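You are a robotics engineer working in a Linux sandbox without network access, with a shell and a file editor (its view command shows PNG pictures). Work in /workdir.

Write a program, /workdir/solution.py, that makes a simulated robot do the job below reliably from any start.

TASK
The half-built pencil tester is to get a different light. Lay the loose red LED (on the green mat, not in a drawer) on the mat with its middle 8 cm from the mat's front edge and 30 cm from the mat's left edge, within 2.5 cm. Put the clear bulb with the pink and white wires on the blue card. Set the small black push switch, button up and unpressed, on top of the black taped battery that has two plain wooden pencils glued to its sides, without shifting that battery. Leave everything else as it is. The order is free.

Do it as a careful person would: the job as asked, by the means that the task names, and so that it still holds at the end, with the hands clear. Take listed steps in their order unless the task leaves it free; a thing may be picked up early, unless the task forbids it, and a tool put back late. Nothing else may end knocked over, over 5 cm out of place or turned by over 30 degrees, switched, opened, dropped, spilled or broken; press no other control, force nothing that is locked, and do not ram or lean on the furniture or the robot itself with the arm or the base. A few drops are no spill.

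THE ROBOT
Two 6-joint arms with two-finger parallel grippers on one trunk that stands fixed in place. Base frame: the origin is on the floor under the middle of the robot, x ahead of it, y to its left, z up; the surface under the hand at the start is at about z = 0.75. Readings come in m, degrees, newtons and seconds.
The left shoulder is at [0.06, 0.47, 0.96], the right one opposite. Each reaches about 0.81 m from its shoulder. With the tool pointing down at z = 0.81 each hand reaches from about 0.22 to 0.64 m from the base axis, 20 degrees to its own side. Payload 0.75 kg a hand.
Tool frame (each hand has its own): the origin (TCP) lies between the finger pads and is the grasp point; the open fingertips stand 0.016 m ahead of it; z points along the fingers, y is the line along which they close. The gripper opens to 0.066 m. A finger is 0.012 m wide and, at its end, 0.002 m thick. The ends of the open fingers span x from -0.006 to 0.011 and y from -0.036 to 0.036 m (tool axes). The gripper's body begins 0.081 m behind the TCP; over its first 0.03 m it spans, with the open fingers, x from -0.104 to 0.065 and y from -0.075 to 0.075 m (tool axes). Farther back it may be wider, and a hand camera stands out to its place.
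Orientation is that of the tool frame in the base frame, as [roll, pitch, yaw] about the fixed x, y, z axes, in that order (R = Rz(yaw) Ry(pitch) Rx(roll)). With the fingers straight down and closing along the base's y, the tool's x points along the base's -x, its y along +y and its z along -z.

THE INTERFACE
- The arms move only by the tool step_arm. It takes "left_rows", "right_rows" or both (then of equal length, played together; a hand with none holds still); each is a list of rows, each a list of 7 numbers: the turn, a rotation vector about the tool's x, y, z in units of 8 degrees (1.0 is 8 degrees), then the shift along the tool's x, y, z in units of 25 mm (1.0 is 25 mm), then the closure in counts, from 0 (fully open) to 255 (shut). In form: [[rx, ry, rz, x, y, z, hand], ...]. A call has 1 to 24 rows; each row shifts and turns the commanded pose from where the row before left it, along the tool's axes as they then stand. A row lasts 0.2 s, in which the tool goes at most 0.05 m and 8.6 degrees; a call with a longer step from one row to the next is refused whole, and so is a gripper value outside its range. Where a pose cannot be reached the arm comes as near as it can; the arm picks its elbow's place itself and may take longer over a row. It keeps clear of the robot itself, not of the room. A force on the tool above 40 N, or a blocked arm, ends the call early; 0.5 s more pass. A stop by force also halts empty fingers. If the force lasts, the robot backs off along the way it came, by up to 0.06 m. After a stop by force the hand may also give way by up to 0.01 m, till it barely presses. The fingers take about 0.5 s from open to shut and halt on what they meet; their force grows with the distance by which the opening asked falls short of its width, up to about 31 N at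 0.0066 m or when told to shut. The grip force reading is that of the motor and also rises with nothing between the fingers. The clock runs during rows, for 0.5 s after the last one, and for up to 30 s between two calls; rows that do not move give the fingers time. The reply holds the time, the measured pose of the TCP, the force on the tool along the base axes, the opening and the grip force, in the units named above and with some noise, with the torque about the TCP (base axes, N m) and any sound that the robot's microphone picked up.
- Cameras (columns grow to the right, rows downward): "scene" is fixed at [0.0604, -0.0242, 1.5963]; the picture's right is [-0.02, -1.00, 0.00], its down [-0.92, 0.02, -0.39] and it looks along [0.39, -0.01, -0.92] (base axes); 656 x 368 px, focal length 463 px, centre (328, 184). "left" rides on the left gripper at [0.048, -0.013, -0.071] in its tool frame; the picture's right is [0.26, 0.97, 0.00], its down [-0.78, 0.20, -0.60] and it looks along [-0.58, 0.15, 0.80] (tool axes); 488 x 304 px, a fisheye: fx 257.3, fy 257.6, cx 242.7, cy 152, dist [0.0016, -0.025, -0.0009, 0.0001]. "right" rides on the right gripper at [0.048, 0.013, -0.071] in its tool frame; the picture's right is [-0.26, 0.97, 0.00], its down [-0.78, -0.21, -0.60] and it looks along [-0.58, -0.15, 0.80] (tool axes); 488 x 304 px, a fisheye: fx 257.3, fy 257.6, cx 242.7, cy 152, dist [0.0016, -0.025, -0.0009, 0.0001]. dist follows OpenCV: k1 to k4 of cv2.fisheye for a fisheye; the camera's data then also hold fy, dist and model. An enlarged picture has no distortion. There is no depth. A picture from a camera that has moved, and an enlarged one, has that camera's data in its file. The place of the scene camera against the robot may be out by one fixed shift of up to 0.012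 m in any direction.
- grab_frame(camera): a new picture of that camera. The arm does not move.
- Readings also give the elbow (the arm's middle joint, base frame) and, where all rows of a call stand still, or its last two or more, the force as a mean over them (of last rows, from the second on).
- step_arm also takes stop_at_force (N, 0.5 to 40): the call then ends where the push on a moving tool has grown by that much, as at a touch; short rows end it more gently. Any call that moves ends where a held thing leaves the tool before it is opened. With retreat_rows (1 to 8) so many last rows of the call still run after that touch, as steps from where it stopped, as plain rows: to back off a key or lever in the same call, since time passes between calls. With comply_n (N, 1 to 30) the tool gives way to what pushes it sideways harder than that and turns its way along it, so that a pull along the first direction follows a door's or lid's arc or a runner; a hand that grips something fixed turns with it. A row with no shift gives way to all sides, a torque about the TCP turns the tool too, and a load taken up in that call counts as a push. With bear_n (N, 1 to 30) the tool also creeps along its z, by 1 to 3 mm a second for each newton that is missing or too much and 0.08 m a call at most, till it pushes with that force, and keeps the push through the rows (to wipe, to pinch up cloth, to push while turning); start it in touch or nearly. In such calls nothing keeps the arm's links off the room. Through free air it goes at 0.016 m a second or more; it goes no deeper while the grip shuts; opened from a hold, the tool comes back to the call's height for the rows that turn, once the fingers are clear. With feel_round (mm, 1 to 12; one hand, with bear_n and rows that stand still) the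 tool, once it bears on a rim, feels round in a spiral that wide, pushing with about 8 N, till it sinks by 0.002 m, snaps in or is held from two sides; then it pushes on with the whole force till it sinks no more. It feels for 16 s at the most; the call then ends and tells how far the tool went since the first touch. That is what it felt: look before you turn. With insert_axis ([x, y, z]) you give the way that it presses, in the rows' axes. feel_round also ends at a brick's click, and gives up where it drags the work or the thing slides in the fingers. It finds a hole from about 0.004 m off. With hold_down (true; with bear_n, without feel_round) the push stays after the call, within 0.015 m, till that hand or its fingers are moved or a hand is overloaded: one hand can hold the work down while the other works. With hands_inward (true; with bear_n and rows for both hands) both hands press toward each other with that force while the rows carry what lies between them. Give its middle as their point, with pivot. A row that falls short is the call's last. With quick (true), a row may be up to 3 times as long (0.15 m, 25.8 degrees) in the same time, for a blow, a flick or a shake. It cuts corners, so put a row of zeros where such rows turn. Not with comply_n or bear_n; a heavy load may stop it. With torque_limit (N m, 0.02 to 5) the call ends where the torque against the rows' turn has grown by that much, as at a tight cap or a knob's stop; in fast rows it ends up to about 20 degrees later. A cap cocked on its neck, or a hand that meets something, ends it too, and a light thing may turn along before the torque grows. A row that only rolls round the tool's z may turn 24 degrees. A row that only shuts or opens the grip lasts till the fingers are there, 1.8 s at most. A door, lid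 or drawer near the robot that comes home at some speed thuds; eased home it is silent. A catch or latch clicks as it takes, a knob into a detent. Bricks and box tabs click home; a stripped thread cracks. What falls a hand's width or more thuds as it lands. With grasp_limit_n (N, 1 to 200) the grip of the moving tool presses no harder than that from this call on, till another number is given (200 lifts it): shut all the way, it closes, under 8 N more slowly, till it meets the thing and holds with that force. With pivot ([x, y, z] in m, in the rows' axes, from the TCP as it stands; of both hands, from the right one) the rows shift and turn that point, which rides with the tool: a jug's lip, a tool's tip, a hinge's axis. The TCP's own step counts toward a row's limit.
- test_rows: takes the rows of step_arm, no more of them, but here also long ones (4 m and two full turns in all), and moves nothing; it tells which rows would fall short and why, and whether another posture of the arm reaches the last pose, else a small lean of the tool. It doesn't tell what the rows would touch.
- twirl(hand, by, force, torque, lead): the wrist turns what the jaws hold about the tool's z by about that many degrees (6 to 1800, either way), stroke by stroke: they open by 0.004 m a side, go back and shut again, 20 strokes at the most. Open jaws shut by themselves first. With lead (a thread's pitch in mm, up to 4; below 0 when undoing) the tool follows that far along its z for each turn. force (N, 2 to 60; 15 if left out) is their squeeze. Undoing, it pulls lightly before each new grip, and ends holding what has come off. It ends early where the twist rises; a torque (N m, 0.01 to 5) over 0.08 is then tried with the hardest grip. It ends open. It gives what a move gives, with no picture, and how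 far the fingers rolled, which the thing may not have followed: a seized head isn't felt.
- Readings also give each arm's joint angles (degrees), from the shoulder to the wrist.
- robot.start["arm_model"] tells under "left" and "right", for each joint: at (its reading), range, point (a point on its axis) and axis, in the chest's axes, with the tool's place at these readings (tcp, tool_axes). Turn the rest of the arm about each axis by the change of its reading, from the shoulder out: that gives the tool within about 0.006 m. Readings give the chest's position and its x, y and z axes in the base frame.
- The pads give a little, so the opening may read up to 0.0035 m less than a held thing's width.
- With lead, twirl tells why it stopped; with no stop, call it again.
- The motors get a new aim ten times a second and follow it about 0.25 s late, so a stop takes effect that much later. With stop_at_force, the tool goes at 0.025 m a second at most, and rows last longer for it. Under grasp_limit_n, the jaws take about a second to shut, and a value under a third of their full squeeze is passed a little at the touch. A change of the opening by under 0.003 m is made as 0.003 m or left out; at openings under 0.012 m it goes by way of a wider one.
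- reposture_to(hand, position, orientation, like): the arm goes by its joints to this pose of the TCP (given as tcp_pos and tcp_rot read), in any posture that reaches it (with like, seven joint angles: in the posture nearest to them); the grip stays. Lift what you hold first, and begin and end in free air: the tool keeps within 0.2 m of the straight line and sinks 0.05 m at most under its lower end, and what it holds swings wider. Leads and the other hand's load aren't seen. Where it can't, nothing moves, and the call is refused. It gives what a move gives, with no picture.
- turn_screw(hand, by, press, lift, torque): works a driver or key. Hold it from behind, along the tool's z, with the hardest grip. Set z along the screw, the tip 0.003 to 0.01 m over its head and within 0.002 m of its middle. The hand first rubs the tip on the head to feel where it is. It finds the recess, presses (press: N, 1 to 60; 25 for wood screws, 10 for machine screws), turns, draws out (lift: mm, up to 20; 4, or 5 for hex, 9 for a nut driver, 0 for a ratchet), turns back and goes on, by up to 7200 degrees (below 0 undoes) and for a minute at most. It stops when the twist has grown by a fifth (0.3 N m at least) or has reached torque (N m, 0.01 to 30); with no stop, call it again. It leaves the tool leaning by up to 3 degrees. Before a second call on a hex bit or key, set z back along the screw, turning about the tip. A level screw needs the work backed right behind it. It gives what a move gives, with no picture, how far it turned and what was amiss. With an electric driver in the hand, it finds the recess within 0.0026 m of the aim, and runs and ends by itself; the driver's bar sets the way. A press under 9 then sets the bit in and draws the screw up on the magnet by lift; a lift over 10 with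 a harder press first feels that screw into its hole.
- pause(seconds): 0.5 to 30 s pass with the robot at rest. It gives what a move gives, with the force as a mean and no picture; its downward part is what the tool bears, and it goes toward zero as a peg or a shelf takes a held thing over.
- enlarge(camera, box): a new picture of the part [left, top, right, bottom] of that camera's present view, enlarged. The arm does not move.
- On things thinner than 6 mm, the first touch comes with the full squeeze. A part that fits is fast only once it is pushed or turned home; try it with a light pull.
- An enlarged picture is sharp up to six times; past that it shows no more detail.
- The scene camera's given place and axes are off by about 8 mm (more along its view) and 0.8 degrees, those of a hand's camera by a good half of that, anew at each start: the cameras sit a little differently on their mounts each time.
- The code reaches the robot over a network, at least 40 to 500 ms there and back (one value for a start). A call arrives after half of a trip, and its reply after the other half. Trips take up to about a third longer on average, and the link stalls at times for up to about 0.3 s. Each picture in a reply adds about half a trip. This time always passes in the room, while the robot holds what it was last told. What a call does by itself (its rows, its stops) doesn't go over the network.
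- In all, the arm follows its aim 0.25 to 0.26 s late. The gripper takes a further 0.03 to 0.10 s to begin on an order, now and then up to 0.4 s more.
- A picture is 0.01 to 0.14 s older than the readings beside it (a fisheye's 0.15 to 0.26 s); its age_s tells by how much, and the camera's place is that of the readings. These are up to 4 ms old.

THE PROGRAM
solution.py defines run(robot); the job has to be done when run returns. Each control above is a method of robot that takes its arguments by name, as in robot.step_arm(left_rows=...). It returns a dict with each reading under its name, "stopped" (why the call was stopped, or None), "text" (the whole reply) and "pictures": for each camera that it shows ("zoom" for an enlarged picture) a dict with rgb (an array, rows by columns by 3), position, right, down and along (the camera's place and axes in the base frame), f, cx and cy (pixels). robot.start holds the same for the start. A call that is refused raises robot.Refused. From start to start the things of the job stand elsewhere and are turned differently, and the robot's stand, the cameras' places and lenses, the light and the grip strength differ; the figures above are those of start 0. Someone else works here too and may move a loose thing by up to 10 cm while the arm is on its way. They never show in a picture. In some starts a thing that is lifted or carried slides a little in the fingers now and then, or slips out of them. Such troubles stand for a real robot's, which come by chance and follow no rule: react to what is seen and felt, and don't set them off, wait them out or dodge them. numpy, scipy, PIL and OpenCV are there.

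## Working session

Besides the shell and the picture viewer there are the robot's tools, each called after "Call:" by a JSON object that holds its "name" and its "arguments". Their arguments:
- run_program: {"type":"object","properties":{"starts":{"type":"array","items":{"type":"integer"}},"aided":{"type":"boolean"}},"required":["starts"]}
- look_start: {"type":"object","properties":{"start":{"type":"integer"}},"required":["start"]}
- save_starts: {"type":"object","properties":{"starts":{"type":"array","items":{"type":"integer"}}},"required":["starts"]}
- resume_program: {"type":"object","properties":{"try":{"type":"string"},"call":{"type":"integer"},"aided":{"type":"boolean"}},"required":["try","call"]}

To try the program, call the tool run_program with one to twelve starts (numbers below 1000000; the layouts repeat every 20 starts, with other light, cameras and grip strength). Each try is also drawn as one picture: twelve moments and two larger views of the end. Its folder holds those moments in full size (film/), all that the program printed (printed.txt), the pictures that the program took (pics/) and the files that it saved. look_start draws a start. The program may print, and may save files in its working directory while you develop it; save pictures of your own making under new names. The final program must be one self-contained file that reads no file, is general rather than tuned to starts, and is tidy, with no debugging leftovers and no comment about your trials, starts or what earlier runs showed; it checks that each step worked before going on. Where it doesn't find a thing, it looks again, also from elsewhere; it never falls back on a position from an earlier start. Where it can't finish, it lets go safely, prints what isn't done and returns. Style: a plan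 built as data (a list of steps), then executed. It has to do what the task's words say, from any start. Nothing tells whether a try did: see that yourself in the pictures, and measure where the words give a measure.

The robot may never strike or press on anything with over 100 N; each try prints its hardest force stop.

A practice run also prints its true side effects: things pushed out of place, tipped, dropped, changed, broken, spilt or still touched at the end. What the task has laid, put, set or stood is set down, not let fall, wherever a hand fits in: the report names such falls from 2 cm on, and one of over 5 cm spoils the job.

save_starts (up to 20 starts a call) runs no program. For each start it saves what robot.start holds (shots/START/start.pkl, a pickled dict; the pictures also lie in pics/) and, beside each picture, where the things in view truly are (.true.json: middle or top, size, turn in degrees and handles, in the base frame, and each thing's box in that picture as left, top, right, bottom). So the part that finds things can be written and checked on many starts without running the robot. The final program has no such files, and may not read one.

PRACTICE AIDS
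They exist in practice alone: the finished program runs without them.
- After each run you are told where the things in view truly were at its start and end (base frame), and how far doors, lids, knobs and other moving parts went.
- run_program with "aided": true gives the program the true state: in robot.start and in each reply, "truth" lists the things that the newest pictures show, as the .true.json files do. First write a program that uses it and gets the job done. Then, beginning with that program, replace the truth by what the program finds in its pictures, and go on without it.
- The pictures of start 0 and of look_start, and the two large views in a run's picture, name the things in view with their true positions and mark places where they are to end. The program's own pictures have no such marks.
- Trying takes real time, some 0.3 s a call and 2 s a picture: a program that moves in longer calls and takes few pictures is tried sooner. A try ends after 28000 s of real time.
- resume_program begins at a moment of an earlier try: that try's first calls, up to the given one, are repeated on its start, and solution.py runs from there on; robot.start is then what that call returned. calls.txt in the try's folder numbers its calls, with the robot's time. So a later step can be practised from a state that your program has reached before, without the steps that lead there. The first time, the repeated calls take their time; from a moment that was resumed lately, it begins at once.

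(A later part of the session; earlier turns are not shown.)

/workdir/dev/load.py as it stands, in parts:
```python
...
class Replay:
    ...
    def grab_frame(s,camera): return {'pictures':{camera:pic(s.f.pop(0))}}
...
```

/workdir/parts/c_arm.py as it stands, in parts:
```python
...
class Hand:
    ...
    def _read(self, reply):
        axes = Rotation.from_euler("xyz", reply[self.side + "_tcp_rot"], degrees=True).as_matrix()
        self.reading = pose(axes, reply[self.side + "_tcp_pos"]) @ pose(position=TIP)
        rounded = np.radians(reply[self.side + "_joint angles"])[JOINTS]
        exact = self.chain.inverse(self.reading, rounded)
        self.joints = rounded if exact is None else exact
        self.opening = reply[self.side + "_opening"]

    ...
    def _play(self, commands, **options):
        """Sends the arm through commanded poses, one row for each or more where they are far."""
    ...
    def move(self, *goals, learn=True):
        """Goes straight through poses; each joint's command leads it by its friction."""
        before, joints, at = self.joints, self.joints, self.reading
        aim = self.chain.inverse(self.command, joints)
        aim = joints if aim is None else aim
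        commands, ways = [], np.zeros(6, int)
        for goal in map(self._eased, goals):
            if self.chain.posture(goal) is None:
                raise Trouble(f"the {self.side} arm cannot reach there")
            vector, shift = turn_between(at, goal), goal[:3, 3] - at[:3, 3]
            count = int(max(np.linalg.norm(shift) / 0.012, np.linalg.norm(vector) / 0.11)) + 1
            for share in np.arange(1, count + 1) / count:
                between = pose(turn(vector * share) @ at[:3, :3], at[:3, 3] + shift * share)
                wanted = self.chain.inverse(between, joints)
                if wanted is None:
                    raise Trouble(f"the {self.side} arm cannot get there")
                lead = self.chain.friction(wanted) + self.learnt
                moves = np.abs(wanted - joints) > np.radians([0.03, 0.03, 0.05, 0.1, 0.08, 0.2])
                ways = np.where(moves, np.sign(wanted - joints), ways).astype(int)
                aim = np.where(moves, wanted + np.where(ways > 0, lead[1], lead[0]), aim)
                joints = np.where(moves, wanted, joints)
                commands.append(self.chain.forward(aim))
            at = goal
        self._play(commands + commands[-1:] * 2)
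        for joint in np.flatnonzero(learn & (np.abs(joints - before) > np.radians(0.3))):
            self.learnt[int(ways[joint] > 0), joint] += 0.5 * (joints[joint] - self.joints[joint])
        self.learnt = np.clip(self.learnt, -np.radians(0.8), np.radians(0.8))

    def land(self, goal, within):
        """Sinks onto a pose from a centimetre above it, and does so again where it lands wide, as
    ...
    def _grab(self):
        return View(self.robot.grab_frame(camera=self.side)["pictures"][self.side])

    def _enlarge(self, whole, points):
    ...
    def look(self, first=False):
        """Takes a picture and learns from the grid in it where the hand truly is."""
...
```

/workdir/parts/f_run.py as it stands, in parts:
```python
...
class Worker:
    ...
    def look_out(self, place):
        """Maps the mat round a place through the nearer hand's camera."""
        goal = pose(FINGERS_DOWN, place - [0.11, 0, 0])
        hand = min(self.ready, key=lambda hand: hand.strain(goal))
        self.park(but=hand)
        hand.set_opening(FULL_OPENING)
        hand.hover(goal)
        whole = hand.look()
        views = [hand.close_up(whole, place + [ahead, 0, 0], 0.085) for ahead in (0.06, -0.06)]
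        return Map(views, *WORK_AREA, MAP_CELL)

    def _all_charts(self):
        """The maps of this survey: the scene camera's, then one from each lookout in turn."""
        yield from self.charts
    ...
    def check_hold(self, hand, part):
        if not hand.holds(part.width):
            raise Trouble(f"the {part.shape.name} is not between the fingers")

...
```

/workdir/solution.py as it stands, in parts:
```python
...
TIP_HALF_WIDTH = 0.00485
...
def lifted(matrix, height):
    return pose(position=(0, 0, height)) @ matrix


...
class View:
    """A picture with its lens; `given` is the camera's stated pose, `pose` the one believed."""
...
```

```bash
cd /workdir; ls runs/010_start49; for s in 49 50; do echo ==== $s; grep -n "PLAN push" runs/010_start$s/log.txt; awk '/PLAN push/{f=1} f' runs/010_start$s/log.txt; done
```

```text
calls.txt
film
film.png
log.txt
pics
printed.txt
recs.pkl
solution.py
survey0.jpg
survey1.jpg
survey2.jpg
survey3.jpg
survey4.jpg
survey5.jpg
tracks.jpg
==== 49
103:PLAN push switch right lean -16 skew 0 open 24 spot [ 120. -300.    0.] 75 None
134:PLAN push switch left lean 0 skew 0 open 24 spot [ 9.5 -3.8 18. ] 10 battery
PLAN push switch right lean -16 skew 0 open 24 spot [ 120. -300.    0.] 75 None
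open 0.0235 -> 0.0234
  look [-0.1 -6.   2.5] [-1.4 -0.5 -2.5]
145s move r 1 to [ 261.1 -361.5   39.1] -109 miss [-2.7 -1.  -1.8] 0.9deg op 23.4
  look [-0.9  2.9 -2.5] [0.1 0.1 0.9]
  track 13 push switch [ 260.6 -362.4    0. ] 70 sc 0.69 d [-0.3 -0.2  0. ] -1
147s move r 1 to [ 260.8 -361.7   25.1] -110 miss [-0.1  0.4  0.7] 0.3deg op 23.4
  track 14 push switch [ 260.6 -362.1    0. ] 71 sc 0.68 d [0.  0.3 0. ] 1
148s move r 1 to [ 260.8 -361.4   13.1] -109 miss [-0.7 -0.3 -0.6] 0.2deg op 23.4
  track 15 push switch [ 260.8 -362.3    0. ] 70 sc 0.67 d [ 0.2 -0.2  0. ] -1
150s move r 1 to [ 261.  -361.6    3.1] -110 miss [0.8 0.6 0.2] 0.3deg op 23.4
LAND [0.6 0.6 0.9]
open 0 -> 0.0122
153s move r 1 to [ 261.3 -359.2   15.4] -110 miss [-0.3 -0.8 -0.8] 0.6deg op 12.2
156s move r 9 to [ 195.1 -330.3   18.4] -108 miss [-0.9 -1.  -0.4] 0.1deg op 12.2
  look [-0.9  1.5  0.1] [ 0.6 -0.   0.3]
159s move r 9 to [ 120.8 -297.    18.4] -105 miss [ 0.  -0.4 -0.2] 0.2deg op 12.2
  look [-0.8  1.9 -0.1] [0.8 0.1 0.3]
160s move r 1 to [ 120.8 -297.    12.4] -105 miss [-0.2  0.3  0.3] 0.3deg op 12.2
161s move r 1 to [ 120.8 -297.     4.1] -105 miss [ 0.2 -0.4  0.5] 0.3deg op 12.2
LAND [ 0.2 -0.7  0.3]
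open 0.0195 -> 0.0192
164s move r 1 to [ 121.4 -297.3   34. ] -105 miss [ 0.7  0.8 -0.6] 0.2deg op 19.2
  track 16 push switch [ 121.6 -300.2    0. ] 75 sc 0.81 d [ 1.6 -0.2  0. ] 0
survey 4
  find wired bulb [  94.9 -424.2    0. ] 49 sc 0.74 1
  find blue card [  96.4 -445.6    0. ] 90 sc 0.93 1
  find red LED [  80.2 -314.     0. ] -90 sc 0.83 1
  find push switch [ 121.9 -300.3    0. ] 75 sc 0.78 1
  find battery [ 202.4 -232.4    0. ] 9 sc 0.93 1
  find push switch none
PLAN push switch left lean 0 skew 0 open 24 spot [ 9.5 -3.8 18. ] 10 battery
open 0.0235 -> 0.0234
  look [2.8 1.7 0.9] [0.  0.1 0.2]
179s move l 1 to [ 121.9 -300.2   37.8] 75 miss [ 0.  -0.2 -0.2] 0.4deg op 23.4
  look [-2.7 -2.7 -0.9] [ 0.   0.  -0.2]
  track 17 push switch [ 121.9 -300.1    0. ] 75 sc 0.84 d [0.  0.2 0. ] 0
181s move l 1 to [ 121.9 -300.    23.8] 75 miss [ 0.4  1.4 -3.1] 0.1deg op 23.4
  look [-0.5 -0.7  1.9] [-0.   0.3  0. ]
  track 18 push switch [ 121.4 -301.3    0. ] 75 sc 0.82 d [-0.5 -1.1  0. ] 0
182s move l 1 to [ 121.4 -301.2   11.8] 75 miss [-0.   0.4  0.4] 0.2deg op 23.4
  look [ 0.4  0.8 -2. ] [ 0.1 -0.3  0. ]
  track 19 push switch [ 121.9 -300.     0. ] 75 sc 0.80 d [0.5 1.3 0. ] 0
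184s move l 1 to [ 121.9 -299.9    1.8] 75 miss [-0.4 -0.3 -0.2] 0.3deg op 23.4
LAND [-0.6 -0.4  0.1]
open 0 -> 0.0121
187s move l 1 to [ 121.1 -299.6   11.9] 75 miss [-0.3  1.  -0.2] 0.3deg op 12.1
191s move l 12 to [ 185.7 -294.1   14.9] 47 miss [ 0.2 -0.6  2.6] 4.2deg op 12.1
194s move l 11 to [ 212.6 -234.6   29.9] 19 miss [ 0.5 -0.9 -0.1] 0.3deg op 12.1
  track 20 battery [ 206.6 -231.1    0. ] 9 sc 0.88 d [4.2 1.3 0. ] 0
196s move l 1 to [ 212.6 -234.6   26.9] 19 miss [ 0.8 -1.2  2.8] 0.2deg op 12.1
197s move l 1 to [ 212.6 -234.6   18.6] 19 miss [ 0.  -0.5  1.8] 0.1deg op 12.1
198s move l 1 to [ 212.6 -234.6   17.4] 19 miss [ 0.1  0.2 -0.1] 0.2deg op 12.1
LAND [ 0.2  0.5 -1. ]
open 0.0195 -> 0.019
201s move l 1 to [ 213.  -234.3   47.9] 19 miss [-0.4  1.5 -2.6] 0.4deg op 19.1
  track 21 push switch [ 211.6 -231.3   18. ] 19 sc 0.62 d [-0.8  3.4  0. ] 0
survey 5
  find wired bulb [  94.9 -424.2    0. ] 49 sc 0.73 1
  find blue card [  96.4 -445.6    0. ] 90 sc 0.93 1
  find red LED [  80.2 -314.     0. ] -90 sc 0.83 1
  find push switch none
  find battery [ 201.4 -228.4    0. ] 9 sc 0.93 1
  find push switch [ 212.3 -230.7   18. ] 19 sc 0.61 1
end 205.1
==== 50
71:PLAN push switch left lean -30 skew 0 open 24 spot [ 9.5 -3.8 18. ] -170 battery
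PLAN push switch left lean -30 skew 0 open 24 spot [ 9.5 -3.8 18. ] -170 battery
open 0.0235 -> 0.0232
  look [-4.5 -3.5 -5.8] [-0.8  2.2 -0.9]
147s move l 1 to [ 230.6 -366.7   40.2] 111 miss [-1.9 -0.2 -1.2] 0.5deg op 23.2
  look [-1.  -1.2 -0.2] [-0.2  0.3 -0.3]
  track 9 push switch [ 229.4 -363.7    0. ] 111 sc 0.77 d [0. 0. 0.] 0
149s move l 1 to [ 230.6 -366.7   26.2] 111 miss [-1.  -0.4 -0.1] 0.3deg op 23.2
  track 10 push switch [ 229.3 -363.6    0. ] 111 sc 0.69 d [-0.2  0.2  0. ] 0
151s move l 1 to [ 230.4 -366.5   14.2] 111 miss [ 1.5  0.7 -0.9] 0.5deg op 23.2
  track 11 push switch [ 229.4 -363.4    0. ] 112 sc 0.63 d [0.2 0.2 0. ] 1
154s move l 1 to [ 230.6 -366.3    4.2] 112 miss [-2.   0.3 -1.5] 0.3deg op 23.2
LAND [-1.8  0.2 -1.2]
open 0 -> 0.0122
157s move l 1 to [ 228.8 -366.1   15. ] 112 miss [ 0.3  1.2 -3.5] 0.5deg op 12.2
161s move l 10 to [ 246.  -336.8   22.9] 139 miss [-0.8 -0.6 -1. ] 0.3deg op 12.2
  look [4.3 1.3 1.1] [-0.3 -0.9  1.1]
164s move l 10 to [ 244.3 -288.4   18. ] 169 miss [-0.3 -0.5  1.2] 0.2deg op 12.2
  look [3.7 1.1 3.8] [-0.5 -1.6  0.9]
168s move l 10 to [ 215.  -234.3   33. ] -161 miss [-0.2 -0.7 -0.1] 0.4deg op 12.2
  look [ 0.9 -0.   3.6] [-0.  -1.3  0.1]
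  track 12 battery [ 202.3 -232.5    0. ] 9 sc 0.77 d [-0.5  0.3  0. ] 1
170s move l 1 to [ 215.  -234.3   30. ] -161 miss [ 0.1 -0.8  0.1] 0.7deg op 12.2
172s move l 1 to [ 215.  -234.3   21.7] -161 miss [-0.4  0.4 -0.7] 0.3deg op 12.2
LAND [-0.3  0.7 -0.6]
open 0.0195 -> 0.0189
175s move l 1 to [ 214.7 -233.4   50.7] -161 miss [-0.5 -2.5  1.4] 0.4deg op 19.2
  track 13 push switch [ 213.7 -236.    18. ] -162 sc 0.71 d [ 1. -1.  0.] -1
survey 3
  find wired bulb [  98.9 -467.7    0. ] -129 sc 0.69 1
  find blue card [  96.4 -445.3    0. ] 90 sc 0.97 1
  find red LED [  79.3 -310.2    0. ] -90 sc 0.85 1
  find push switch none
  find battery [ 203.8 -234.8    0. ] 9 sc 0.94 1
  find push switch [ 214.  -235.9   18. ] 18 sc 0.72 1
end 180.7
```

```bash
cd /workdir; cat runs/010_start54/log.txt | cut -c1-150; cat runs/010_start54/printed.txt
```

```text
open 0.044 -> 0.0439
mount [ 36.9 -17.6 -80.6]
  look [7.  7.9 2.5] [0.9 3.2 0.4]
open 0.044 -> 0.0439
mount [ 37.   12.9 -79.7]
  look [4.  3.4 0.5] [ 1.8  0.7 -2.8]
survey 0
  find wired bulb [ 253.6 -310.6    0. ] -33 sc 0.75 1
  find blue card [  96.7 -445.3    0. ] 90 sc 0.97 1
  find red LED [111.4 -30.7   0. ] -90 sc 0.84 1
  find push switch [ 236.6 -359.1    0. ] 53 sc 0.80 1
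  find battery [ 202.4 -232.4    0. ] 9 sc 0.93 1
  find push switch none
PLAN wired bulb left lean -23 skew 0 open 16 spot [ 180. -360.    0.] -45 None
open 0.0162 -> 0.016
  look [ 3.8  3.3 -6.2] [ 0.5  0.2 -0. ]
51s move l 1 to [ 254.9 -311.5   37.9] 147 miss [-0.1  0.8  0.4] 0.3deg op 16.0
  track 0 wired bulb [ 253.9 -310.8    0. ] -33 sc 0.77 d [ 0.4 -0.2  0. ] 0
54s move l 1 to [ 255.3 -311.7   23.9] 147 miss [-0.9  2.6 -3. ] 0.7deg op 16.0
  track 1 wired bulb [ 253.6 -310.6    0. ] -33 sc 0.76 d [-0.4  0.2  0. ] 0
56s move l 1 to [ 254.9 -311.5   11.9] 147 miss [ 0.1 -0.5  0.6] 0.3deg op 16.0
  track 2 wired bulb [ 253.9 -310.8    0. ] -33 sc 0.76 d [ 0.4 -0.2  0. ] 0
59s move l 1 to [ 255.3 -311.7    1.9] 147 miss [ 1.  -2.   1.3] 0.4deg op 16.0
60s move l 1 to [ 256.6 -313.9   13.1] 147 miss [-1.2  0.7 -2.2] 0.5deg op 16.0
62s move l 1 to [ 254.4 -310.2    1.9] 147 miss [-0.5 -0.6  0.4] 0.4deg op 16.1
LAND [-1.3  0.7  0.5]
open 0 -> 0.0044
66s move l 1 to [ 253.4 -312.2   14.3] 147 miss [-0.5  1.5 -1.6] 0.5deg op 4.4
69s move l 6 to [ 220.2 -333.5   22.3] 141 miss [-0.6 -0.8  0.4] 0.5deg op 4.4
72s move l 6 to [ 180.2 -360.2   17.3] 135 miss [ 0.7 -0.1 -1.5] 0.3deg op 4.4
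74s move l 1 to [ 180.2 -360.2   11.3] 135 miss [ 1.  -0.2  1. ] 0.4deg op 4.4
76s move l 1 to [ 180.2 -360.2    3. ] 135 miss [ 0.8 -0.7  1.4] 0.5deg op 4.4
78s move l 1 to [ 180.2 -360.2    2. ] 135 miss [-0.6 -0.9  0.6] 0.5deg op 4.4
LAND [-0.5 -0.9 -0.2]
open 0.012199999999999999 -> 0.0123
81s move l 1 to [ 179.8 -360.9   32.3] 135 miss [-1.1 -0.9 -0.2] 0.4deg op 12.3
  track 3 wired bulb [ 179.2 -360.1    0. ] -45 sc 0.77 d [-0.8 -0.1  0. ] 0
survey 1
  find wired bulb [ 178.9 -360.     0. ] -45 sc 0.77 1
  find blue card [  96.3 -445.3    0. ] 90 sc 0.97 1
  find red LED [111.4 -30.7   0. ] -90 sc 0.83 1
  find push switch [ 236.6 -359.1    0. ] 53 sc 0.80 1
  find battery [ 202.4 -232.4    0. ] 9 sc 0.93 1
  find push switch none
PLAN wired bulb right lean 0 skew 0 open 16 spot [24.   0.   0.8] -40 blue card
open 0.0162 -> 0.016
105s move r 1 to [ 178.8 -359.9   36. ] 135 miss [ 0.  -0.8  0.1] 0.2deg op 16.0
  track 4 wired bulb [ 178.7 -360.     0. ] -45 sc 0.81 d [-0.2  0.   0. ] 0
108s move r 1 to [ 178.6 -359.9   22. ] 135 miss [-0.1 -0.1 -0.3] 0.3deg op 16.0
  track 5 wired bulb [ 178.6 -360.     0. ] -45 sc 0.81 d [-0.2  0.   0. ] 0
110s move r 1 to [ 178.4 -359.9   10. ] 135 miss [0.2 0.2 0.3] 0.4deg op 16.0
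  track 6 wired bulb [ 178.9 -360.2    0. ] -45 sc 0.82 d [ 0.4 -0.2  0. ] 0
113s move r 1 to [ 178.8 -360.1    0. ] 135 miss [ 1.1 -0.3 -0.5] 0.3deg op 16.1
LAND [ 0.9 -0.2 -0.1]
open 0 -> 0.0046
117s move r 1 to [ 178.8 -360.9   11.8] 135 miss [ 1.7 -0.7  0.4] 0.2deg op 4.4
  look [-1.3 -1.6  0.1] [-0.   0.1 -0. ]
121s move r 10 to [ 152.6 -381.5   14.8] 167 miss [-0.3  0.4  0.5] 0.3deg op 4.4
124s move r 9 to [ 124.7 -401.3   14.8] -162 miss [-0.3  0.2 -0.7] 0.3deg op 4.4
128s move r 9 to [  96.6 -420.9   14.8] -130 miss [-0.6  0.5 -0. ] 0.3deg op 4.4
  track 7 blue card [  96.3 -445.3    0. ] 90 sc 0.87 d [0. 0. 0.] 0
130s move r 1 to [  96.6 -420.9    9.6] -130 miss [-0.5 -0.4  0.8] 0.4deg op 4.4
132s move r 1 to [  96.6 -420.9    1.3] -130 miss [0.4 0.5 0.5] 0.3deg op 4.4
LAND [0.5 0.3 0.4]
open 0.012199999999999999 -> 0.0123
136s move r 1 to [  97.6 -420.3   31.9] -130 miss [0.6 1.2 1.6] 0.3deg op 12.3
  track 8 wired bulb [  96.8 -420.9    0.8] 49 sc 0.72 d [0.5 0.4 0. ] -1
survey 2
  find wired bulb [  97.2 -421.6    0. ] 48 sc 0.73 1
  find blue card [  96.3 -445.3    0. ] 90 sc 0.97 1
  find red LED [111.4 -30.7   0. ] -90 sc 0.83 1
  find push switch [ 235.9 -359.6    0. ] 53 sc 0.79 1
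  find battery [ 202.  -232.8    0. ] 9 sc 0.93 1
  find push switch none
PLAN red LED left lean 0 skew 0 open 16 spot [  80.  -313.7    0. ] -90 None
open 0.0162 -> 0.0164
  look [-9.  -7.   4.5] [-1.1  1.2 -0.2]
160s move l 1 to [111.4 -30.5  36. ] 90 miss [ 2.4 -1.3  1.1] 0.6deg op 16.4
  look [ 0.2  1.7 -0.9] [0.5 0.  0.5]
  track 9 red LED [111.4 -31.4   0. ] -90 sc 0.80 d [ 0.  -0.7  0. ] 0
162s move l 1 to [111.4 -31.2  22. ] 90 miss [ 0.6 -0.3 -0.3] 0.2deg op 16.4
  track 10 red LED [111.6 -31.6   0. ] -90 sc 0.79 d [ 0.2 -0.2  0. ] 0
164s move l 1 to [111.6 -31.4  10. ] 90 miss [-0.5  0.3  0.1] 0.1deg op 16.4
  track 11 red LED [111.6 -31.9   0. ] -90 sc 0.79 d [ 0.  -0.4  0. ] 0
167s move l 1 to [111.6 -31.7   0. ] 90 miss [0.2 0.5 0.3] 0.7deg op 16.4
LAND [0.1 0.4 0.3]
open 0 -> 0.0046
171s move l 1 to [110.4 -31.1  12. ] 91 miss [-0.1 -0.5  0.4] 0.6deg op 4.4
  look [-2.2 -0.3 -0.3] [0.  0.  0.1]
175s move l 10 to [  77.6 -116.4   15. ] 91 miss [-0.2 -0.3  0.3] 0.2deg op 4.4
  look [3.  2.5 0.7] [ 0.6 -0.5 -0.1]
179s move l 10 to [  65.6 -213.2   15. ] 91 miss [0.8 0.1 0.7] 0.3deg op 4.4
  look [2.2 1.2 0.6] [ 0.4 -0.3 -0.1]
183s move l 10 to [  80.  -312.8   15. ] 90 miss [-0.5  0.8 -0.4] 0.1deg op 4.4
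184s move l 1 to [  80.  -312.8    9. ] 90 miss [ 0.6 -0.7 -0.1] 0.1deg op 4.4
186s move l 1 to [  80.  -312.8    0.7] 90 miss [-0.3 -0.  -0.2] 0.1deg op 4.4
LAND [-0.2  0.1 -0.2]
open 0.012199999999999999 -> 0.0125
190s move l 1 to [  80.2 -312.5   30.2] 90 miss [ 0.9 -1.7  0.5] 0.2deg op 12.3
  track 12 red LED [  80.2 -313.1    0. ] -89 sc 0.80 d [0.2 0.6 0. ] 1
survey 3
  find wired bulb [  97.  -421.6    0. ] 49 sc 0.73 1
  find blue card [  96.7 -445.3    0. ] 90 sc 0.96 1
  find red LED [  80.2 -312.5    0. ] -89 sc 0.85 1
  find push switch [ 236.1 -359.6    0. ] 53 sc 0.79 1
  find battery [ 202.  -232.8    0. ] 9 sc 0.93 1
  find push switch none
PLAN push switch right lean -8 skew 0 open 24 spot [ 140. -300.    0.] 60 None
open 0.0235 -> 0.0234
212s move r 1 to [ 236.4 -359.3   38.5] -127 miss [ 0.3 -0.3 -0.1] 0.2deg op 23.4
  track 13 push switch [ 235.8 -360.     0. ] 53 sc 0.59 d [-0.3 -0.4  0. ] -1
215s move r 1 to [ 236.1 -359.6   24.5] -127 miss [ 0.9 -1.2  0.5] 0.2deg op 23.4
  track 14 push switch [ 235.8 -359.5    0. ] 53 sc 0.63 d [0.  0.5 0. ] 1
218s move r 1 to [ 236.1 -359.1   12.5] -127 miss [-0.1 -1.3 -1.9] 0.2deg op 23.4
  track 15 push switch [ 236.  -359.5    0. ] 53 sc 0.66 d [0.2 0.  0. ] -1
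220s move r 1 to [ 236.2 -359.1    2.5] -127 miss [-1.1  0.4 -0.2] 0.3deg op 23.4
LAND [-0.6  0.6 -0.2]
open 0 -> 0.0122
224s move r 1 to [ 237.1 -357.5   14.9] -128 miss [1.1 1.  1.6] 0.4deg op 12.2
227s move r 7 to [ 193.4 -329.5   17.9] -124 miss [-0.1 -1.1 -0.7] 0.3deg op 12.1
230s move r 7 to [ 141.1 -298.1   17.9] -120 miss [ 0.7 -0.7 -0.1] 0.2deg op 12.1
232s move r 1 to [ 141.1 -298.1   11.9] -120 miss [0.  1.7 0.8] 0.5deg op 12.1
234s move r 1 to [ 141.1 -298.1    3.6] -120 miss [ 0.2 -0.6 -1.2] 0.2deg op 12.1
LAND [ 0.5 -0.5 -1.3]
open 0.0195 -> 0.0191
238s move r 1 to [ 142.  -299.    31.8] -120 miss [ 0.9 -0.5 -0.3] 0.4deg op 19.1
  track 16 push switch [ 140.7 -300.7    0. ] 58 sc 0.77 d [ 0.7 -0.7  0. ] -2
survey 4
  find wired bulb [  97.  -421.8    0. ] 48 sc 0.74 1
  find blue card [  96.7 -445.3    0. ] 90 sc 0.96 1
  find red LED [  80.2 -312.5    0. ] -89 sc 0.85 1
  find push switch [ 140.9 -301.     0. ] 58 sc 0.77 1
  find battery [ 202.  -232.8    0. ] 9 sc 0.93 1
  find push switch none
PLAN push switch left lean 0 skew 0 open 24 spot [ 9.5 -3.8 18. ] 10 battery
open 0.0235 -> 0.0234
260s move l 1 to [ 140.9 -300.9   37.8] 58 miss [-0.7 -0.2  0.3] 0.3deg op 23.4
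  track 17 push switch [ 141.1 -300.8    0. ] 58 sc 0.83 d [0.2 0.2 0. ] 0
262s move l 1 to [ 141.1 -300.7   23.8] 58 miss [-0.5  0.5 -1.4] 0.5deg op 23.4
  track 18 push switch [ 140.9 -300.8    0. ] 58 sc 0.82 d [-0.2  0.   0. ] 0
265s move l 1 to [ 140.9 -300.7   11.8] 58 miss [ 0.3  0.8 -1.1] 0.2deg op 23.4
  track 19 push switch [ 140.9 -300.8    0. ] 58 sc 0.80 d [0. 0. 0.] 0
267s move l 1 to [ 140.9 -300.7    1.8] 58 miss [ 0.8  0.  -0. ] 0.2deg op 23.4
LAND [ 0.9 -0.2 -0. ]
open 0 -> 0.0121
271s move l 1 to [ 142.9 -301.6   13.9] 58 miss [ 0.6 -1.2  1.2] 0.1deg op 12.1
274s move l 9 to [ 203.  -298.4   16.9] 40 miss [0.  1.2 0.6] 4.2deg op 12.1
  look [-0.7 -0.4 -1.4] [ 0.   0.  -0.1]
278s move l 9 to [ 212.3 -234.9   31.9] 19 miss [ 0.7 -2.   1.5] 0.2deg op 12.1
  look [-1.4 -0.7  0.8] [-0.1 -0.1  0.1]
  track 20 battery [ 206.2 -231.6    0. ] 9 sc 0.60 d [4.2 1.1 0. ] -0
281s move l 1 to [ 212.3 -234.9   28.9] 19 miss [ 0.2  1.1 -1.4] 0.2deg op 12.1
283s move l 1 to [ 212.3 -234.9   20.6] 19 miss [-0.2  1.2 -0.4] 0.2deg op 12.1
LAND [-0.1  0.9 -0.4]
open 0.0195 -> 0.0191
286s move l 1 to [ 213.5 -235.9   50.2] 19 miss [0.2 0.1 1.8] 0.4deg op 19.1
  track 21 push switch [ 213.  -235.2   18. ] 19 sc 0.72 d [ 1.  -0.2  0. ] 0
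survey 5
  find wired bulb [  97.  -421.8    0. ] 48 sc 0.74 1
  find blue card [  96.7 -445.3    0. ] 90 sc 0.96 1
  find red LED [  80.2 -312.5    0. ] -89 sc 0.85 1
  find push switch none
  find battery [ 202.  -232.8    0. ] 9 sc 0.93 1
  find push switch [ 212.5 -235.1   18. ] -161 sc 0.65 1
end 291.9
```

```bash
cd /workdir; sed -n 1,12p runs/010_start49/calls.txt | cut -c1-200; ls runs/010_start49/pics | head -5; ls runs/010_start49/pics | wc -l; cat runs/010_start49/pics/$(ls runs/010_start49/pics | grep json | sed -n 30p); grep -n "18[0-9]\.[0-9]* s" runs/010_start49/calls.txt | cut -c1-160
```

```text
1 2.2 s reposture_to
2 4.1 s reposture_to
3 4.1 s grab_frame
4 4.2 s enlarge
5 4.3 s enlarge
6 4.4 s enlarge
7 4.5 s enlarge
8 4.6 s enlarge
9 7.7 s reposture_to
10 8.8 s step_arm
11 8.9 s grab_frame
12 9.0 s enlarge
000_left.json
000_left.png
000_right.json
000_right.png
000_scene.json
260
{"position": [0.4219, 0.0391, 0.8225], "right": [0.6965, 0.7143, -0.0677], "down": [0.4177, -0.327, 0.8477], "along": [0.5834, -0.6187, -0.5262], "f": 257.3, "cx": 242.7, "cy": 152.0, "fy": 257.6, "dist": [0.0016, -0.025, -0.0009, 0.0001], "model": "fisheye", "age_s": 0.216}188:188 180.7 s step_arm
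189:189 180.8 s grab_frame
190:190 180.9 s enlarge
191:191 182.2 s step_arm
192:192 182.2 s grab_frame
193:193 182.4 s enlarge
194:194 183.6 s step_arm
195:195 183.7 s grab_frame
196:196 185.7 s step_arm
197:197 187.1 s step_arm
198:198 187.2 s grab_frame
```

```bash
cd /workdir; cp -r parts parts_010; python3 - <<'E'
import re
def sub(f,a,b):
    s=open(f).read(); assert s.count(a)==1,(f,a,s.count(a)); open(f,'w').write(s.replace(a,b))
sub('parts/c_arm.py','''        return View(self.robot.grab_frame(camera=self.side)["pictures"][self.side])
''','''        reply = self.robot.grab_frame(camera=self.side)
        self._read(reply)
        return View(reply["pictures"][self.side])
''')
sub('parts/c_arm.py','self._play(commands + commands[-1:] * 2)','self._play(commands + commands[-1:] * 4)')
sub('parts/f_run.py','''        hand.look()
        hand.move(lifted(goal @ hold, 0.009))
        self.check_hold(hand, part)
        hand.look()
        hand.land(lifted(goal @ hold, 0.0007), 0.0028 if goal[2, 3] > 0.01 else 0.005)
''','''        """Lets go so low that the part all but rests, yet the opening fingers brush nothing."""
        clearance, within = (0.0037, 0.0028) if goal[2, 3] > 0.01 else (0.0015, 0.005)
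        tips = hold[2, 3] - TIP_HALF_WIDTH * abs(hold[2, 0])
        release = lifted(goal @ hold, max(clearance - tips, 0.001))
        hand.look()
        hand.move(lifted(release, 0.008))
        self.check_hold(hand, part)
        hand.look()
        hand.land(release, within)
''')
E
cat parts/*.py dev/debug.py > solution.py; python3 -c "import solution"
```

```text
(no output)
```

Call:
{"name": "run_program", "arguments": {"starts": [49,50]}}

```text
start 49: the program crashed; ended at 9 s after 11 calls; force stops 0; side effects: none; picture: runs/011_start49/film.png
truly, at the start (base frame, m): push switch middle [0.484, -0.057, 0.756], turned -109.0 degrees; taped battery middle [0.427, 0.073, 0.762], turned -81.0 degrees; release card middle [0.32, -0.14, 0.753], turned -90.0 degrees; led middle [0.364, 0.202, 0.756], turned -90.0 degrees; craft mat top [0.374, 0.005, 0.753], turned -90.0 degrees; pencil middle [0.373, -0.24, 0.756], turned -2.0 degrees; pencil middle [0.378, -0.27, 0.756], turned 2.0 degrees; brass wool tin middle [0.42, -0.326, 0.766], turned -90.0 degrees; craft mat middle [0.449, 0.005, 0.751], turned -90.0 degrees; wire middle [0.419, 0.075, 0.772]; glued pencil middle [0.41, 0.088, 0.762], turned 9.0 degrees; glued pencil middle [0.414, 0.053, 0.762], turned 9.0 degrees; battery clip middle [0.453, 0.077, 0.762], turned -81.0 degrees; wire middle [0.467, 0.159, 0.756]; finished pencil tester middle [0.441, 0.381, 0.762], turned -15.0 degrees; silicone drip pad middle [0.605, -0.415, 0.751], turned -90.0 degrees
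truly, at the end (base frame, m): push switch middle [0.484, -0.057, 0.756], turned -109.0 degrees; taped battery middle [0.427, 0.073, 0.762], turned -81.0 degrees; release card middle [0.32, -0.14, 0.753], turned -90.0 degrees; led middle [0.364, 0.202, 0.756], turned -90.0 degrees; craft mat top [0.374, 0.005, 0.753], turned -90.0 degrees; glued pencil middle [0.41, 0.088, 0.762], turned 9.0 degrees; glued pencil middle [0.414, 0.053, 0.762], turned 9.0 degrees; wire middle [0.467, 0.159, 0.756]; soldering iron middle [0.414, -0.506, 0.784], turned -90.0 degrees; craft mat middle [0.449, 0.005, 0.751], turned -90.0 degrees; soldering iron stand middle [0.415, -0.49, 0.773], turned -90.0 degrees; finished pencil tester middle [0.441, 0.381, 0.762], turned -15.0 degrees; brass wool tin middle [0.42, -0.326, 0.766], turned -90.0 degrees; pencil middle [0.378, -0.27, 0.756], turned 2.0 degrees; battery meter middle [0.57, 0.385, 0.762], turned -98.0 degrees; pencil middle [0.373, -0.24, 0.756], turned -2.0 degrees
Traceback (most recent call last):
  File "solution.py", line 1357, in run
    try: _run(robot)
         ~~~~^^^^^^^
  File "solution.py", line 1291, in run
    worker = Worker(robot)
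  File "solution.py", line 1108, in __init__
    self.ready = [hand for hand, y in zip(self.hands, (-0.15, -0.42)) if self.prepare(hand, y)]
                                                                         ~~~~~~~~~~~~^^^^^^^^^
  File "solution.py", line 1123, in prepare
    hand.calibrate()
    ~~~~~~~~~~~~~~^^
  File "solution.py", line 1309, in g
    try: r=f(self,*a,**k)
           ~^^^^^^^^^^^^^
  File "solution.py", line 585, in calibrate
    whole = self._grab()
  File "solution.py", line 570, in _grab
    self._read(reply)
    ~~~~~~~~~~^^^^^^^
  File "solution.py", line 1309, in g
    try: r=f(self,*a,**k)
           ~^^^^^^^^^^^^^
  File "solution.py", line 401, in _read
    axes = Rotation.from_euler("xyz", reply[self.side + "_tcp_rot"], degrees=True).as_matrix()
                                      ~~~~~^^^^^^^^^^^^^^^^^^^^^^^^
KeyError: 'left_tcp_rot'

start 50: the program crashed; ended at 14 s after 17 calls; force stops 0; side effects: none; picture: runs/011_start50/film.png
truly, at the start (base frame, m): push switch middle [0.453, -0.059, 0.756], turned 111.0 degrees; taped battery middle [0.427, 0.073, 0.762], turned -81.0 degrees; release card middle [0.32, -0.14, 0.753], turned -90.0 degrees; led middle [0.311, 0.189, 0.756], turned -90.0 degrees; craft mat top [0.374, 0.005, 0.753], turned -90.0 degrees; pencil middle [0.373, -0.24, 0.756], turned -2.0 degrees; pencil middle [0.378, -0.27, 0.756], turned 2.0 degrees; brass wool tin middle [0.42, -0.326, 0.766], turned -90.0 degrees; wire middle [0.419, 0.075, 0.772]; wire middle [0.467, 0.159, 0.756]; glued pencil middle [0.41, 0.087, 0.762], turned 9.0 degrees; craft mat middle [0.449, 0.005, 0.751], turned -90.0 degrees; battery clip middle [0.453, 0.077, 0.762], turned -81.0 degrees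; glued pencil middle [0.414, 0.053, 0.762], turned 9.0 degrees; finished pencil tester middle [0.441, 0.381, 0.762], turned -15.0 degrees; battery meter middle [0.57, 0.385, 0.762], turned -98.0 degrees
truly, at the end (base frame, m): push switch middle [0.453, -0.059, 0.756], turned 111.0 degrees; release card middle [0.32, -0.14, 0.753], turned -90.0 degrees; led middle [0.311, 0.189, 0.756], turned -90.0 degrees; craft mat top [0.374, 0.005, 0.753], turned -90.0 degrees; glued pencil middle [0.41, 0.087, 0.762], turned 9.0 degrees; glued pencil middle [0.414, 0.053, 0.762], turned 9.0 degrees; wire middle [0.467, 0.159, 0.756]; craft mat middle [0.449, 0.005, 0.751], turned -90.0 degrees; soldering iron middle [0.414, -0.507, 0.784], turned -90.0 degrees; soldering iron stand middle [0.415, -0.49, 0.773], turned -90.0 degrees; finished pencil tester middle [0.441, 0.381, 0.762], turned -15.0 degrees; brass wool tin middle [0.42, -0.326, 0.766], turned -90.0 degrees; battery meter middle [0.57, 0.385, 0.762], turned -98.0 degrees; pencil middle [0.378, -0.27, 0.756], turned 2.0 degrees; pencil middle [0.373, -0.24, 0.756], turned -2.0 degrees; solder reel middle [0.571, -0.609, 0.762], turned -70.0 degrees
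Traceback (most recent call last):
  File "solution.py", line 1357, in run
    try: _run(robot)
         ~~~~^^^^^^^
  File "solution.py", line 1291, in run
    worker = Worker(robot)
  File "solution.py", line 1108, in __init__
    self.ready = [hand for hand, y in zip(self.hands, (-0.15, -0.42)) if self.prepare(hand, y)]
                                                                         ~~~~~~~~~~~~^^^^^^^^^
  File "solution.py", line 1123, in prepare
    hand.calibrate()
    ~~~~~~~~~~~~~~^^
  File "solution.py", line 1309, in g
    try: r=f(self,*a,**k)
           ~^^^^^^^^^^^^^
  File "solution.py", line 585, in calibrate
    whole = self._grab()
  File "solution.py", line 570, in _grab
    self._read(reply)
    ~~~~~~~~~~^^^^^^^
  File "solution.py", line 1309, in g
    try: r=f(self,*a,**k)
           ~^^^^^^^^^^^^^
  File "solution.py", line 401, in _read
    axes = Rotation.from_euler("xyz", reply[self.side + "_tcp_rot"], degrees=True).as_matrix()
                                      ~~~~~^^^^^^^^^^^^^^^^^^^^^^^^
KeyError: 'left_tcp_rot'
```

```bash
cd /workdir; python3 - <<'E'
def sub(f,a,b):
    s=open(f).read(); assert s.count(a)==1,(f,a,s.count(a)); open(f,'w').write(s.replace(a,b))
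sub('parts/c_arm.py','''        reply = self.robot.grab_frame(camera=self.side)
        self._read(reply)
        return View(reply["pictures"][self.side])
''','''        return View(self.robot.grab_frame(camera=self.side)["pictures"][self.side])
''')
E
cat parts/*.py dev/debug.py > solution.py; python3 -c "import solution"
```

```text
(no output)
```

Call:
{"name": "run_program", "arguments": {"starts": [49,50,21,11]}}

```text
start 49: the program ran to its end; ended at 246 s after 237 calls; force stops 0; side effects: none; picture: runs/012_start49/film.png
truly, at the start (base frame, m): push switch middle [0.484, -0.057, 0.756], turned -109.0 degrees; taped battery middle [0.427, 0.073, 0.762], turned -81.0 degrees; release card middle [0.32, -0.14, 0.753], turned -90.0 degrees; led middle [0.364, 0.202, 0.756], turned -90.0 degrees; craft mat top [0.374, 0.005, 0.753], turned -90.0 degrees; pencil middle [0.373, -0.24, 0.756], turned -2.0 degrees; pencil middle [0.378, -0.27, 0.756], turned 2.0 degrees; brass wool tin middle [0.42, -0.326, 0.766], turned -90.0 degrees; craft mat middle [0.449, 0.005, 0.751], turned -90.0 degrees; wire middle [0.419, 0.075, 0.772]; glued pencil middle [0.41, 0.088, 0.762], turned 9.0 degrees; glued pencil middle [0.414, 0.053, 0.762], turned 9.0 degrees; battery clip middle [0.453, 0.077, 0.762], turned -81.0 degrees; wire middle [0.467, 0.159, 0.756]; finished pencil tester middle [0.441, 0.381, 0.762], turned -15.0 degrees; silicone drip pad middle [0.605, -0.415, 0.751], turned -90.0 degrees
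truly, at the end (base frame, m): push switch middle [0.435, 0.072, 0.774], turned 19.0 degrees; taped battery middle [0.426, 0.073, 0.762], turned -81.0 degrees; release card middle [0.32, -0.14, 0.753], turned -90.0 degrees; craft mat top [0.374, 0.005, 0.753], turned -90.0 degrees; soldering iron middle [0.414, -0.506, 0.784], turned -90.0 degrees; beech block middle [0.403, 0.611, 0.754], turned -103.0 degrees; soldering iron stand middle [0.415, -0.49, 0.773], turned -90.0 degrees; acrylic bar middle [0.437, 0.594, 0.752], turned -88.0 degrees; steel bar middle [0.471, 0.618, 0.752], turned -96.0 degrees; glass test dish middle [0.445, 0.72, 0.765], turned -90.0 degrees; copper strip middle [0.505, 0.6, 0.751], turned -81.0 degrees; finished pencil tester middle [0.441, 0.381, 0.762], turned -15.0 degrees; brass wool tin middle [0.42, -0.326, 0.766], turned -90.0 degrees; pencil middle [0.378, -0.27, 0.756], turned 2.0 degrees; water beaker middle [0.44, 0.825, 0.796], turned -90.0 degrees; blunt pencil middle [0.536, 0.685, 0.753], turned -92.0 degrees
truly, parts that move: push switch button slides from 0 (shut) to 2 (open) mm: -0 at the start, -0 to -0 on the way, -0 at the end
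Trying to set the push switch on the battery: the push switch is no longer where it was.

start 50: the program ran to its end; ended at 213 s after 189 calls; force stops 0; side effects: none; picture: runs/012_start50/film.png
truly, at the start (base frame, m): push switch middle [0.453, -0.059, 0.756], turned 111.0 degrees; taped battery middle [0.427, 0.073, 0.762], turned -81.0 degrees; release card middle [0.32, -0.14, 0.753], turned -90.0 degrees; led middle [0.311, 0.189, 0.756], turned -90.0 degrees; craft mat top [0.374, 0.005, 0.753], turned -90.0 degrees; pencil middle [0.373, -0.24, 0.756], turned -2.0 degrees; pencil middle [0.378, -0.27, 0.756], turned 2.0 degrees; brass wool tin middle [0.42, -0.326, 0.766], turned -90.0 degrees; wire middle [0.419, 0.075, 0.772]; wire middle [0.467, 0.159, 0.756]; glued pencil middle [0.41, 0.087, 0.762], turned 9.0 degrees; craft mat middle [0.449, 0.005, 0.751], turned -90.0 degrees; battery clip middle [0.453, 0.077, 0.762], turned -81.0 degrees; glued pencil middle [0.414, 0.053, 0.762], turned 9.0 degrees; finished pencil tester middle [0.441, 0.381, 0.762], turned -15.0 degrees; battery meter middle [0.57, 0.385, 0.762], turned -98.0 degrees
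truly, at the end (base frame, m): push switch middle [0.437, 0.067, 0.774], turned -162.0 degrees; taped battery middle [0.427, 0.073, 0.762], turned -81.0 degrees; wired led middle [0.324, -0.157, 0.756], turned -131.0 degrees; release card middle [0.32, -0.14, 0.753], turned -90.0 degrees; craft mat top [0.374, 0.005, 0.753], turned -90.0 degrees; soldering iron middle [0.414, -0.507, 0.784], turned -90.0 degrees; beech block middle [0.403, 0.611, 0.754], turned -103.0 degrees; soldering iron stand middle [0.415, -0.49, 0.773], turned -90.0 degrees; acrylic bar middle [0.437, 0.594, 0.752], turned -88.0 degrees; steel bar middle [0.471, 0.618, 0.752], turned -96.0 degrees; glass test dish middle [0.445, 0.72, 0.765], turned -90.0 degrees; finished pencil tester middle [0.441, 0.381, 0.762], turned -15.0 degrees; brass wool tin middle [0.42, -0.326, 0.766], turned -90.0 degrees; pencil middle [0.378, -0.27, 0.756], turned 2.0 degrees; water beaker middle [0.44, 0.825, 0.796], turned -90.0 degrees; pencil middle [0.373, -0.24, 0.756], turned -2.0 degrees
truly, parts that move: shavings drawer slides from 0 (shut) to 48 (open) mm: -0 at the start, -0 to -0 on the way, -0 at the end; push switch button slides from 0 (shut) to 2 (open) mm: -0 at the start, -0 to -0 on the way, -0 at the end

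start 21: the program ran to its end; ended at 207 s after 167 calls; force stops 0; side effects: none; picture: runs/012_start21/film.png
truly, at the start (base frame, m): push switch middle [0.462, -0.056, 0.756], turned -58.0 degrees; taped battery middle [0.427, 0.073, 0.762], turned -81.0 degrees; release card middle [0.32, -0.14, 0.753], turned -90.0 degrees; led middle [0.322, 0.233, 0.756], turned -90.0 degrees; craft mat top [0.374, 0.005, 0.753], turned -90.0 degrees; wire middle [0.419, 0.075, 0.772]; glued pencil middle [0.41, 0.087, 0.762], turned 9.0 degrees; wire middle [0.467, 0.159, 0.756]; battery clip middle [0.453, 0.077, 0.762], turned -81.0 degrees; glued pencil middle [0.414, 0.053, 0.762], turned 9.0 degrees; push switch button middle [0.462, -0.056, 0.762], slid to -0.0 (shut 0.0, open 0.002); pencil middle [0.373, -0.24, 0.756], turned -2.0 degrees; pencil middle [0.378, -0.27, 0.756], turned 2.0 degrees; craft mat middle [0.449, 0.005, 0.751], turned -90.0 degrees; brass wool tin middle [0.42, -0.326, 0.766], turned -90.0 degrees; finished pencil tester middle [0.441, 0.381, 0.762], turned -15.0 degrees
truly, at the end (base frame, m): push switch middle [0.434, 0.071, 0.774], turned 19.0 degrees; taped battery middle [0.426, 0.073, 0.762], turned -81.0 degrees; wired led middle [0.312, -0.125, 0.756], turned 70.0 degrees; release card middle [0.32, -0.14, 0.753], turned -90.0 degrees; craft mat top [0.373, 0.005, 0.753], turned -90.0 degrees; soldering iron middle [0.414, -0.507, 0.784], turned -90.0 degrees; beech block middle [0.403, 0.611, 0.754], turned -103.0 degrees; soldering iron stand middle [0.415, -0.49, 0.773], turned -90.0 degrees; acrylic bar middle [0.437, 0.594, 0.752], turned -88.0 degrees; steel bar middle [0.471, 0.618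, 0.752], turned -96.0 degrees; glass test dish middle [0.445, 0.72, 0.765], turned -90.0 degrees; copper strip middle [0.505, 0.6, 0.751], turned -81.0 degrees; brass wool tin middle [0.42, -0.326, 0.766], turned -90.0 degrees; finished pencil tester middle [0.441, 0.381, 0.762], turned -15.0 degrees; pencil middle [0.378, -0.27, 0.756], turned 2.0 degrees; water beaker middle [0.44, 0.825, 0.796], turned -90.0 degrees
truly, parts that move: push switch button slides from 0 (shut) to 2 (open) mm: -0 at the start, -0 to -0 on the way, -0 at the end; tester button slides from 0 (shut) to 2 (open) mm: -0 at the start, -0 to -0 on the way, -0 at the end

start 11: the program ran to its end; ended at 300 s after 229 calls; force stops 0; side effects: none; picture: runs/012_start11/film.png
truly, at the start (base frame, m): push switch middle [0.458, -0.03, 0.756], turned 101.0 degrees; taped battery middle [0.427, 0.123, 0.762], turned -81.0 degrees; release card middle [0.32, -0.09, 0.753], turned -90.0 degrees; led middle [0.358, 0.208, 0.756], turned -90.0 degrees; craft mat top [0.374, 0.055, 0.753], turned -90.0 degrees; wire middle [0.419, 0.125, 0.772]; glued pencil middle [0.41, 0.137, 0.762], turned 9.0 degrees; wire middle [0.467, 0.209, 0.756]; glued pencil middle [0.414, 0.103, 0.762], turned 9.0 degrees; battery clip middle [0.453, 0.127, 0.762], turned -81.0 degrees; pencil middle [0.373, -0.19, 0.756], turned -2.0 degrees; pencil middle [0.378, -0.22, 0.756], turned 2.0 degrees; tester button middle [0.439, 0.426, 0.777], slid to -0.0 (shut 0.0, open 0.002); craft mat middle [0.449, 0.055, 0.751], turned -90.0 degrees; finished pencil tester middle [0.441, 0.431, 0.762], turned -15.0 degrees; brass wool tin middle [0.42, -0.276, 0.766], turned -90.0 degrees
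truly, at the end (base frame, m): push switch middle [0.437, 0.124, 0.774], turned -163.0 degrees; taped battery middle [0.427, 0.123, 0.762], turned -81.0 degrees; release card middle [0.32, -0.09, 0.753], turned -90.0 degrees; craft mat top [0.374, 0.055, 0.753], turned -90.0 degrees; soldering iron middle [0.414, -0.457, 0.784], turned -90.0 degrees; beech block middle [0.403, 0.661, 0.754], turned -103.0 degrees; soldering iron stand middle [0.415, -0.44, 0.773], turned -90.0 degrees; acrylic bar middle [0.437, 0.644, 0.752], turned -88.0 degrees; tester button middle [0.439, 0.426, 0.777], slid to -0.0 (shut 0.0, open 0.002); finished pencil tester middle [0.441, 0.431, 0.762], turned -15.0 degrees; steel bar middle [0.471, 0.668, 0.752], turned -96.0 degrees; glass test dish middle [0.445, 0.77, 0.765], turned -90.0 degrees; brass wool tin middle [0.42, -0.276, 0.766], turned -90.0 degrees; solder reel middle [0.571, -0.559, 0.762], turned -70.0 degrees; pencil middle [0.378, -0.22, 0.756], turned 2.0 degrees; battery meter middle [0.57, 0.435, 0.762], turned -98.0 degrees
truly, parts that move: tester button slides from 0 (shut) to 2 (open) mm: -0 at the start, -0 to -0 on the way, -0 at the end; push switch button slides from 0 (shut) to 2 (open) mm: -0 at the start, -0 to -0 on the way, -0 at the end
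```

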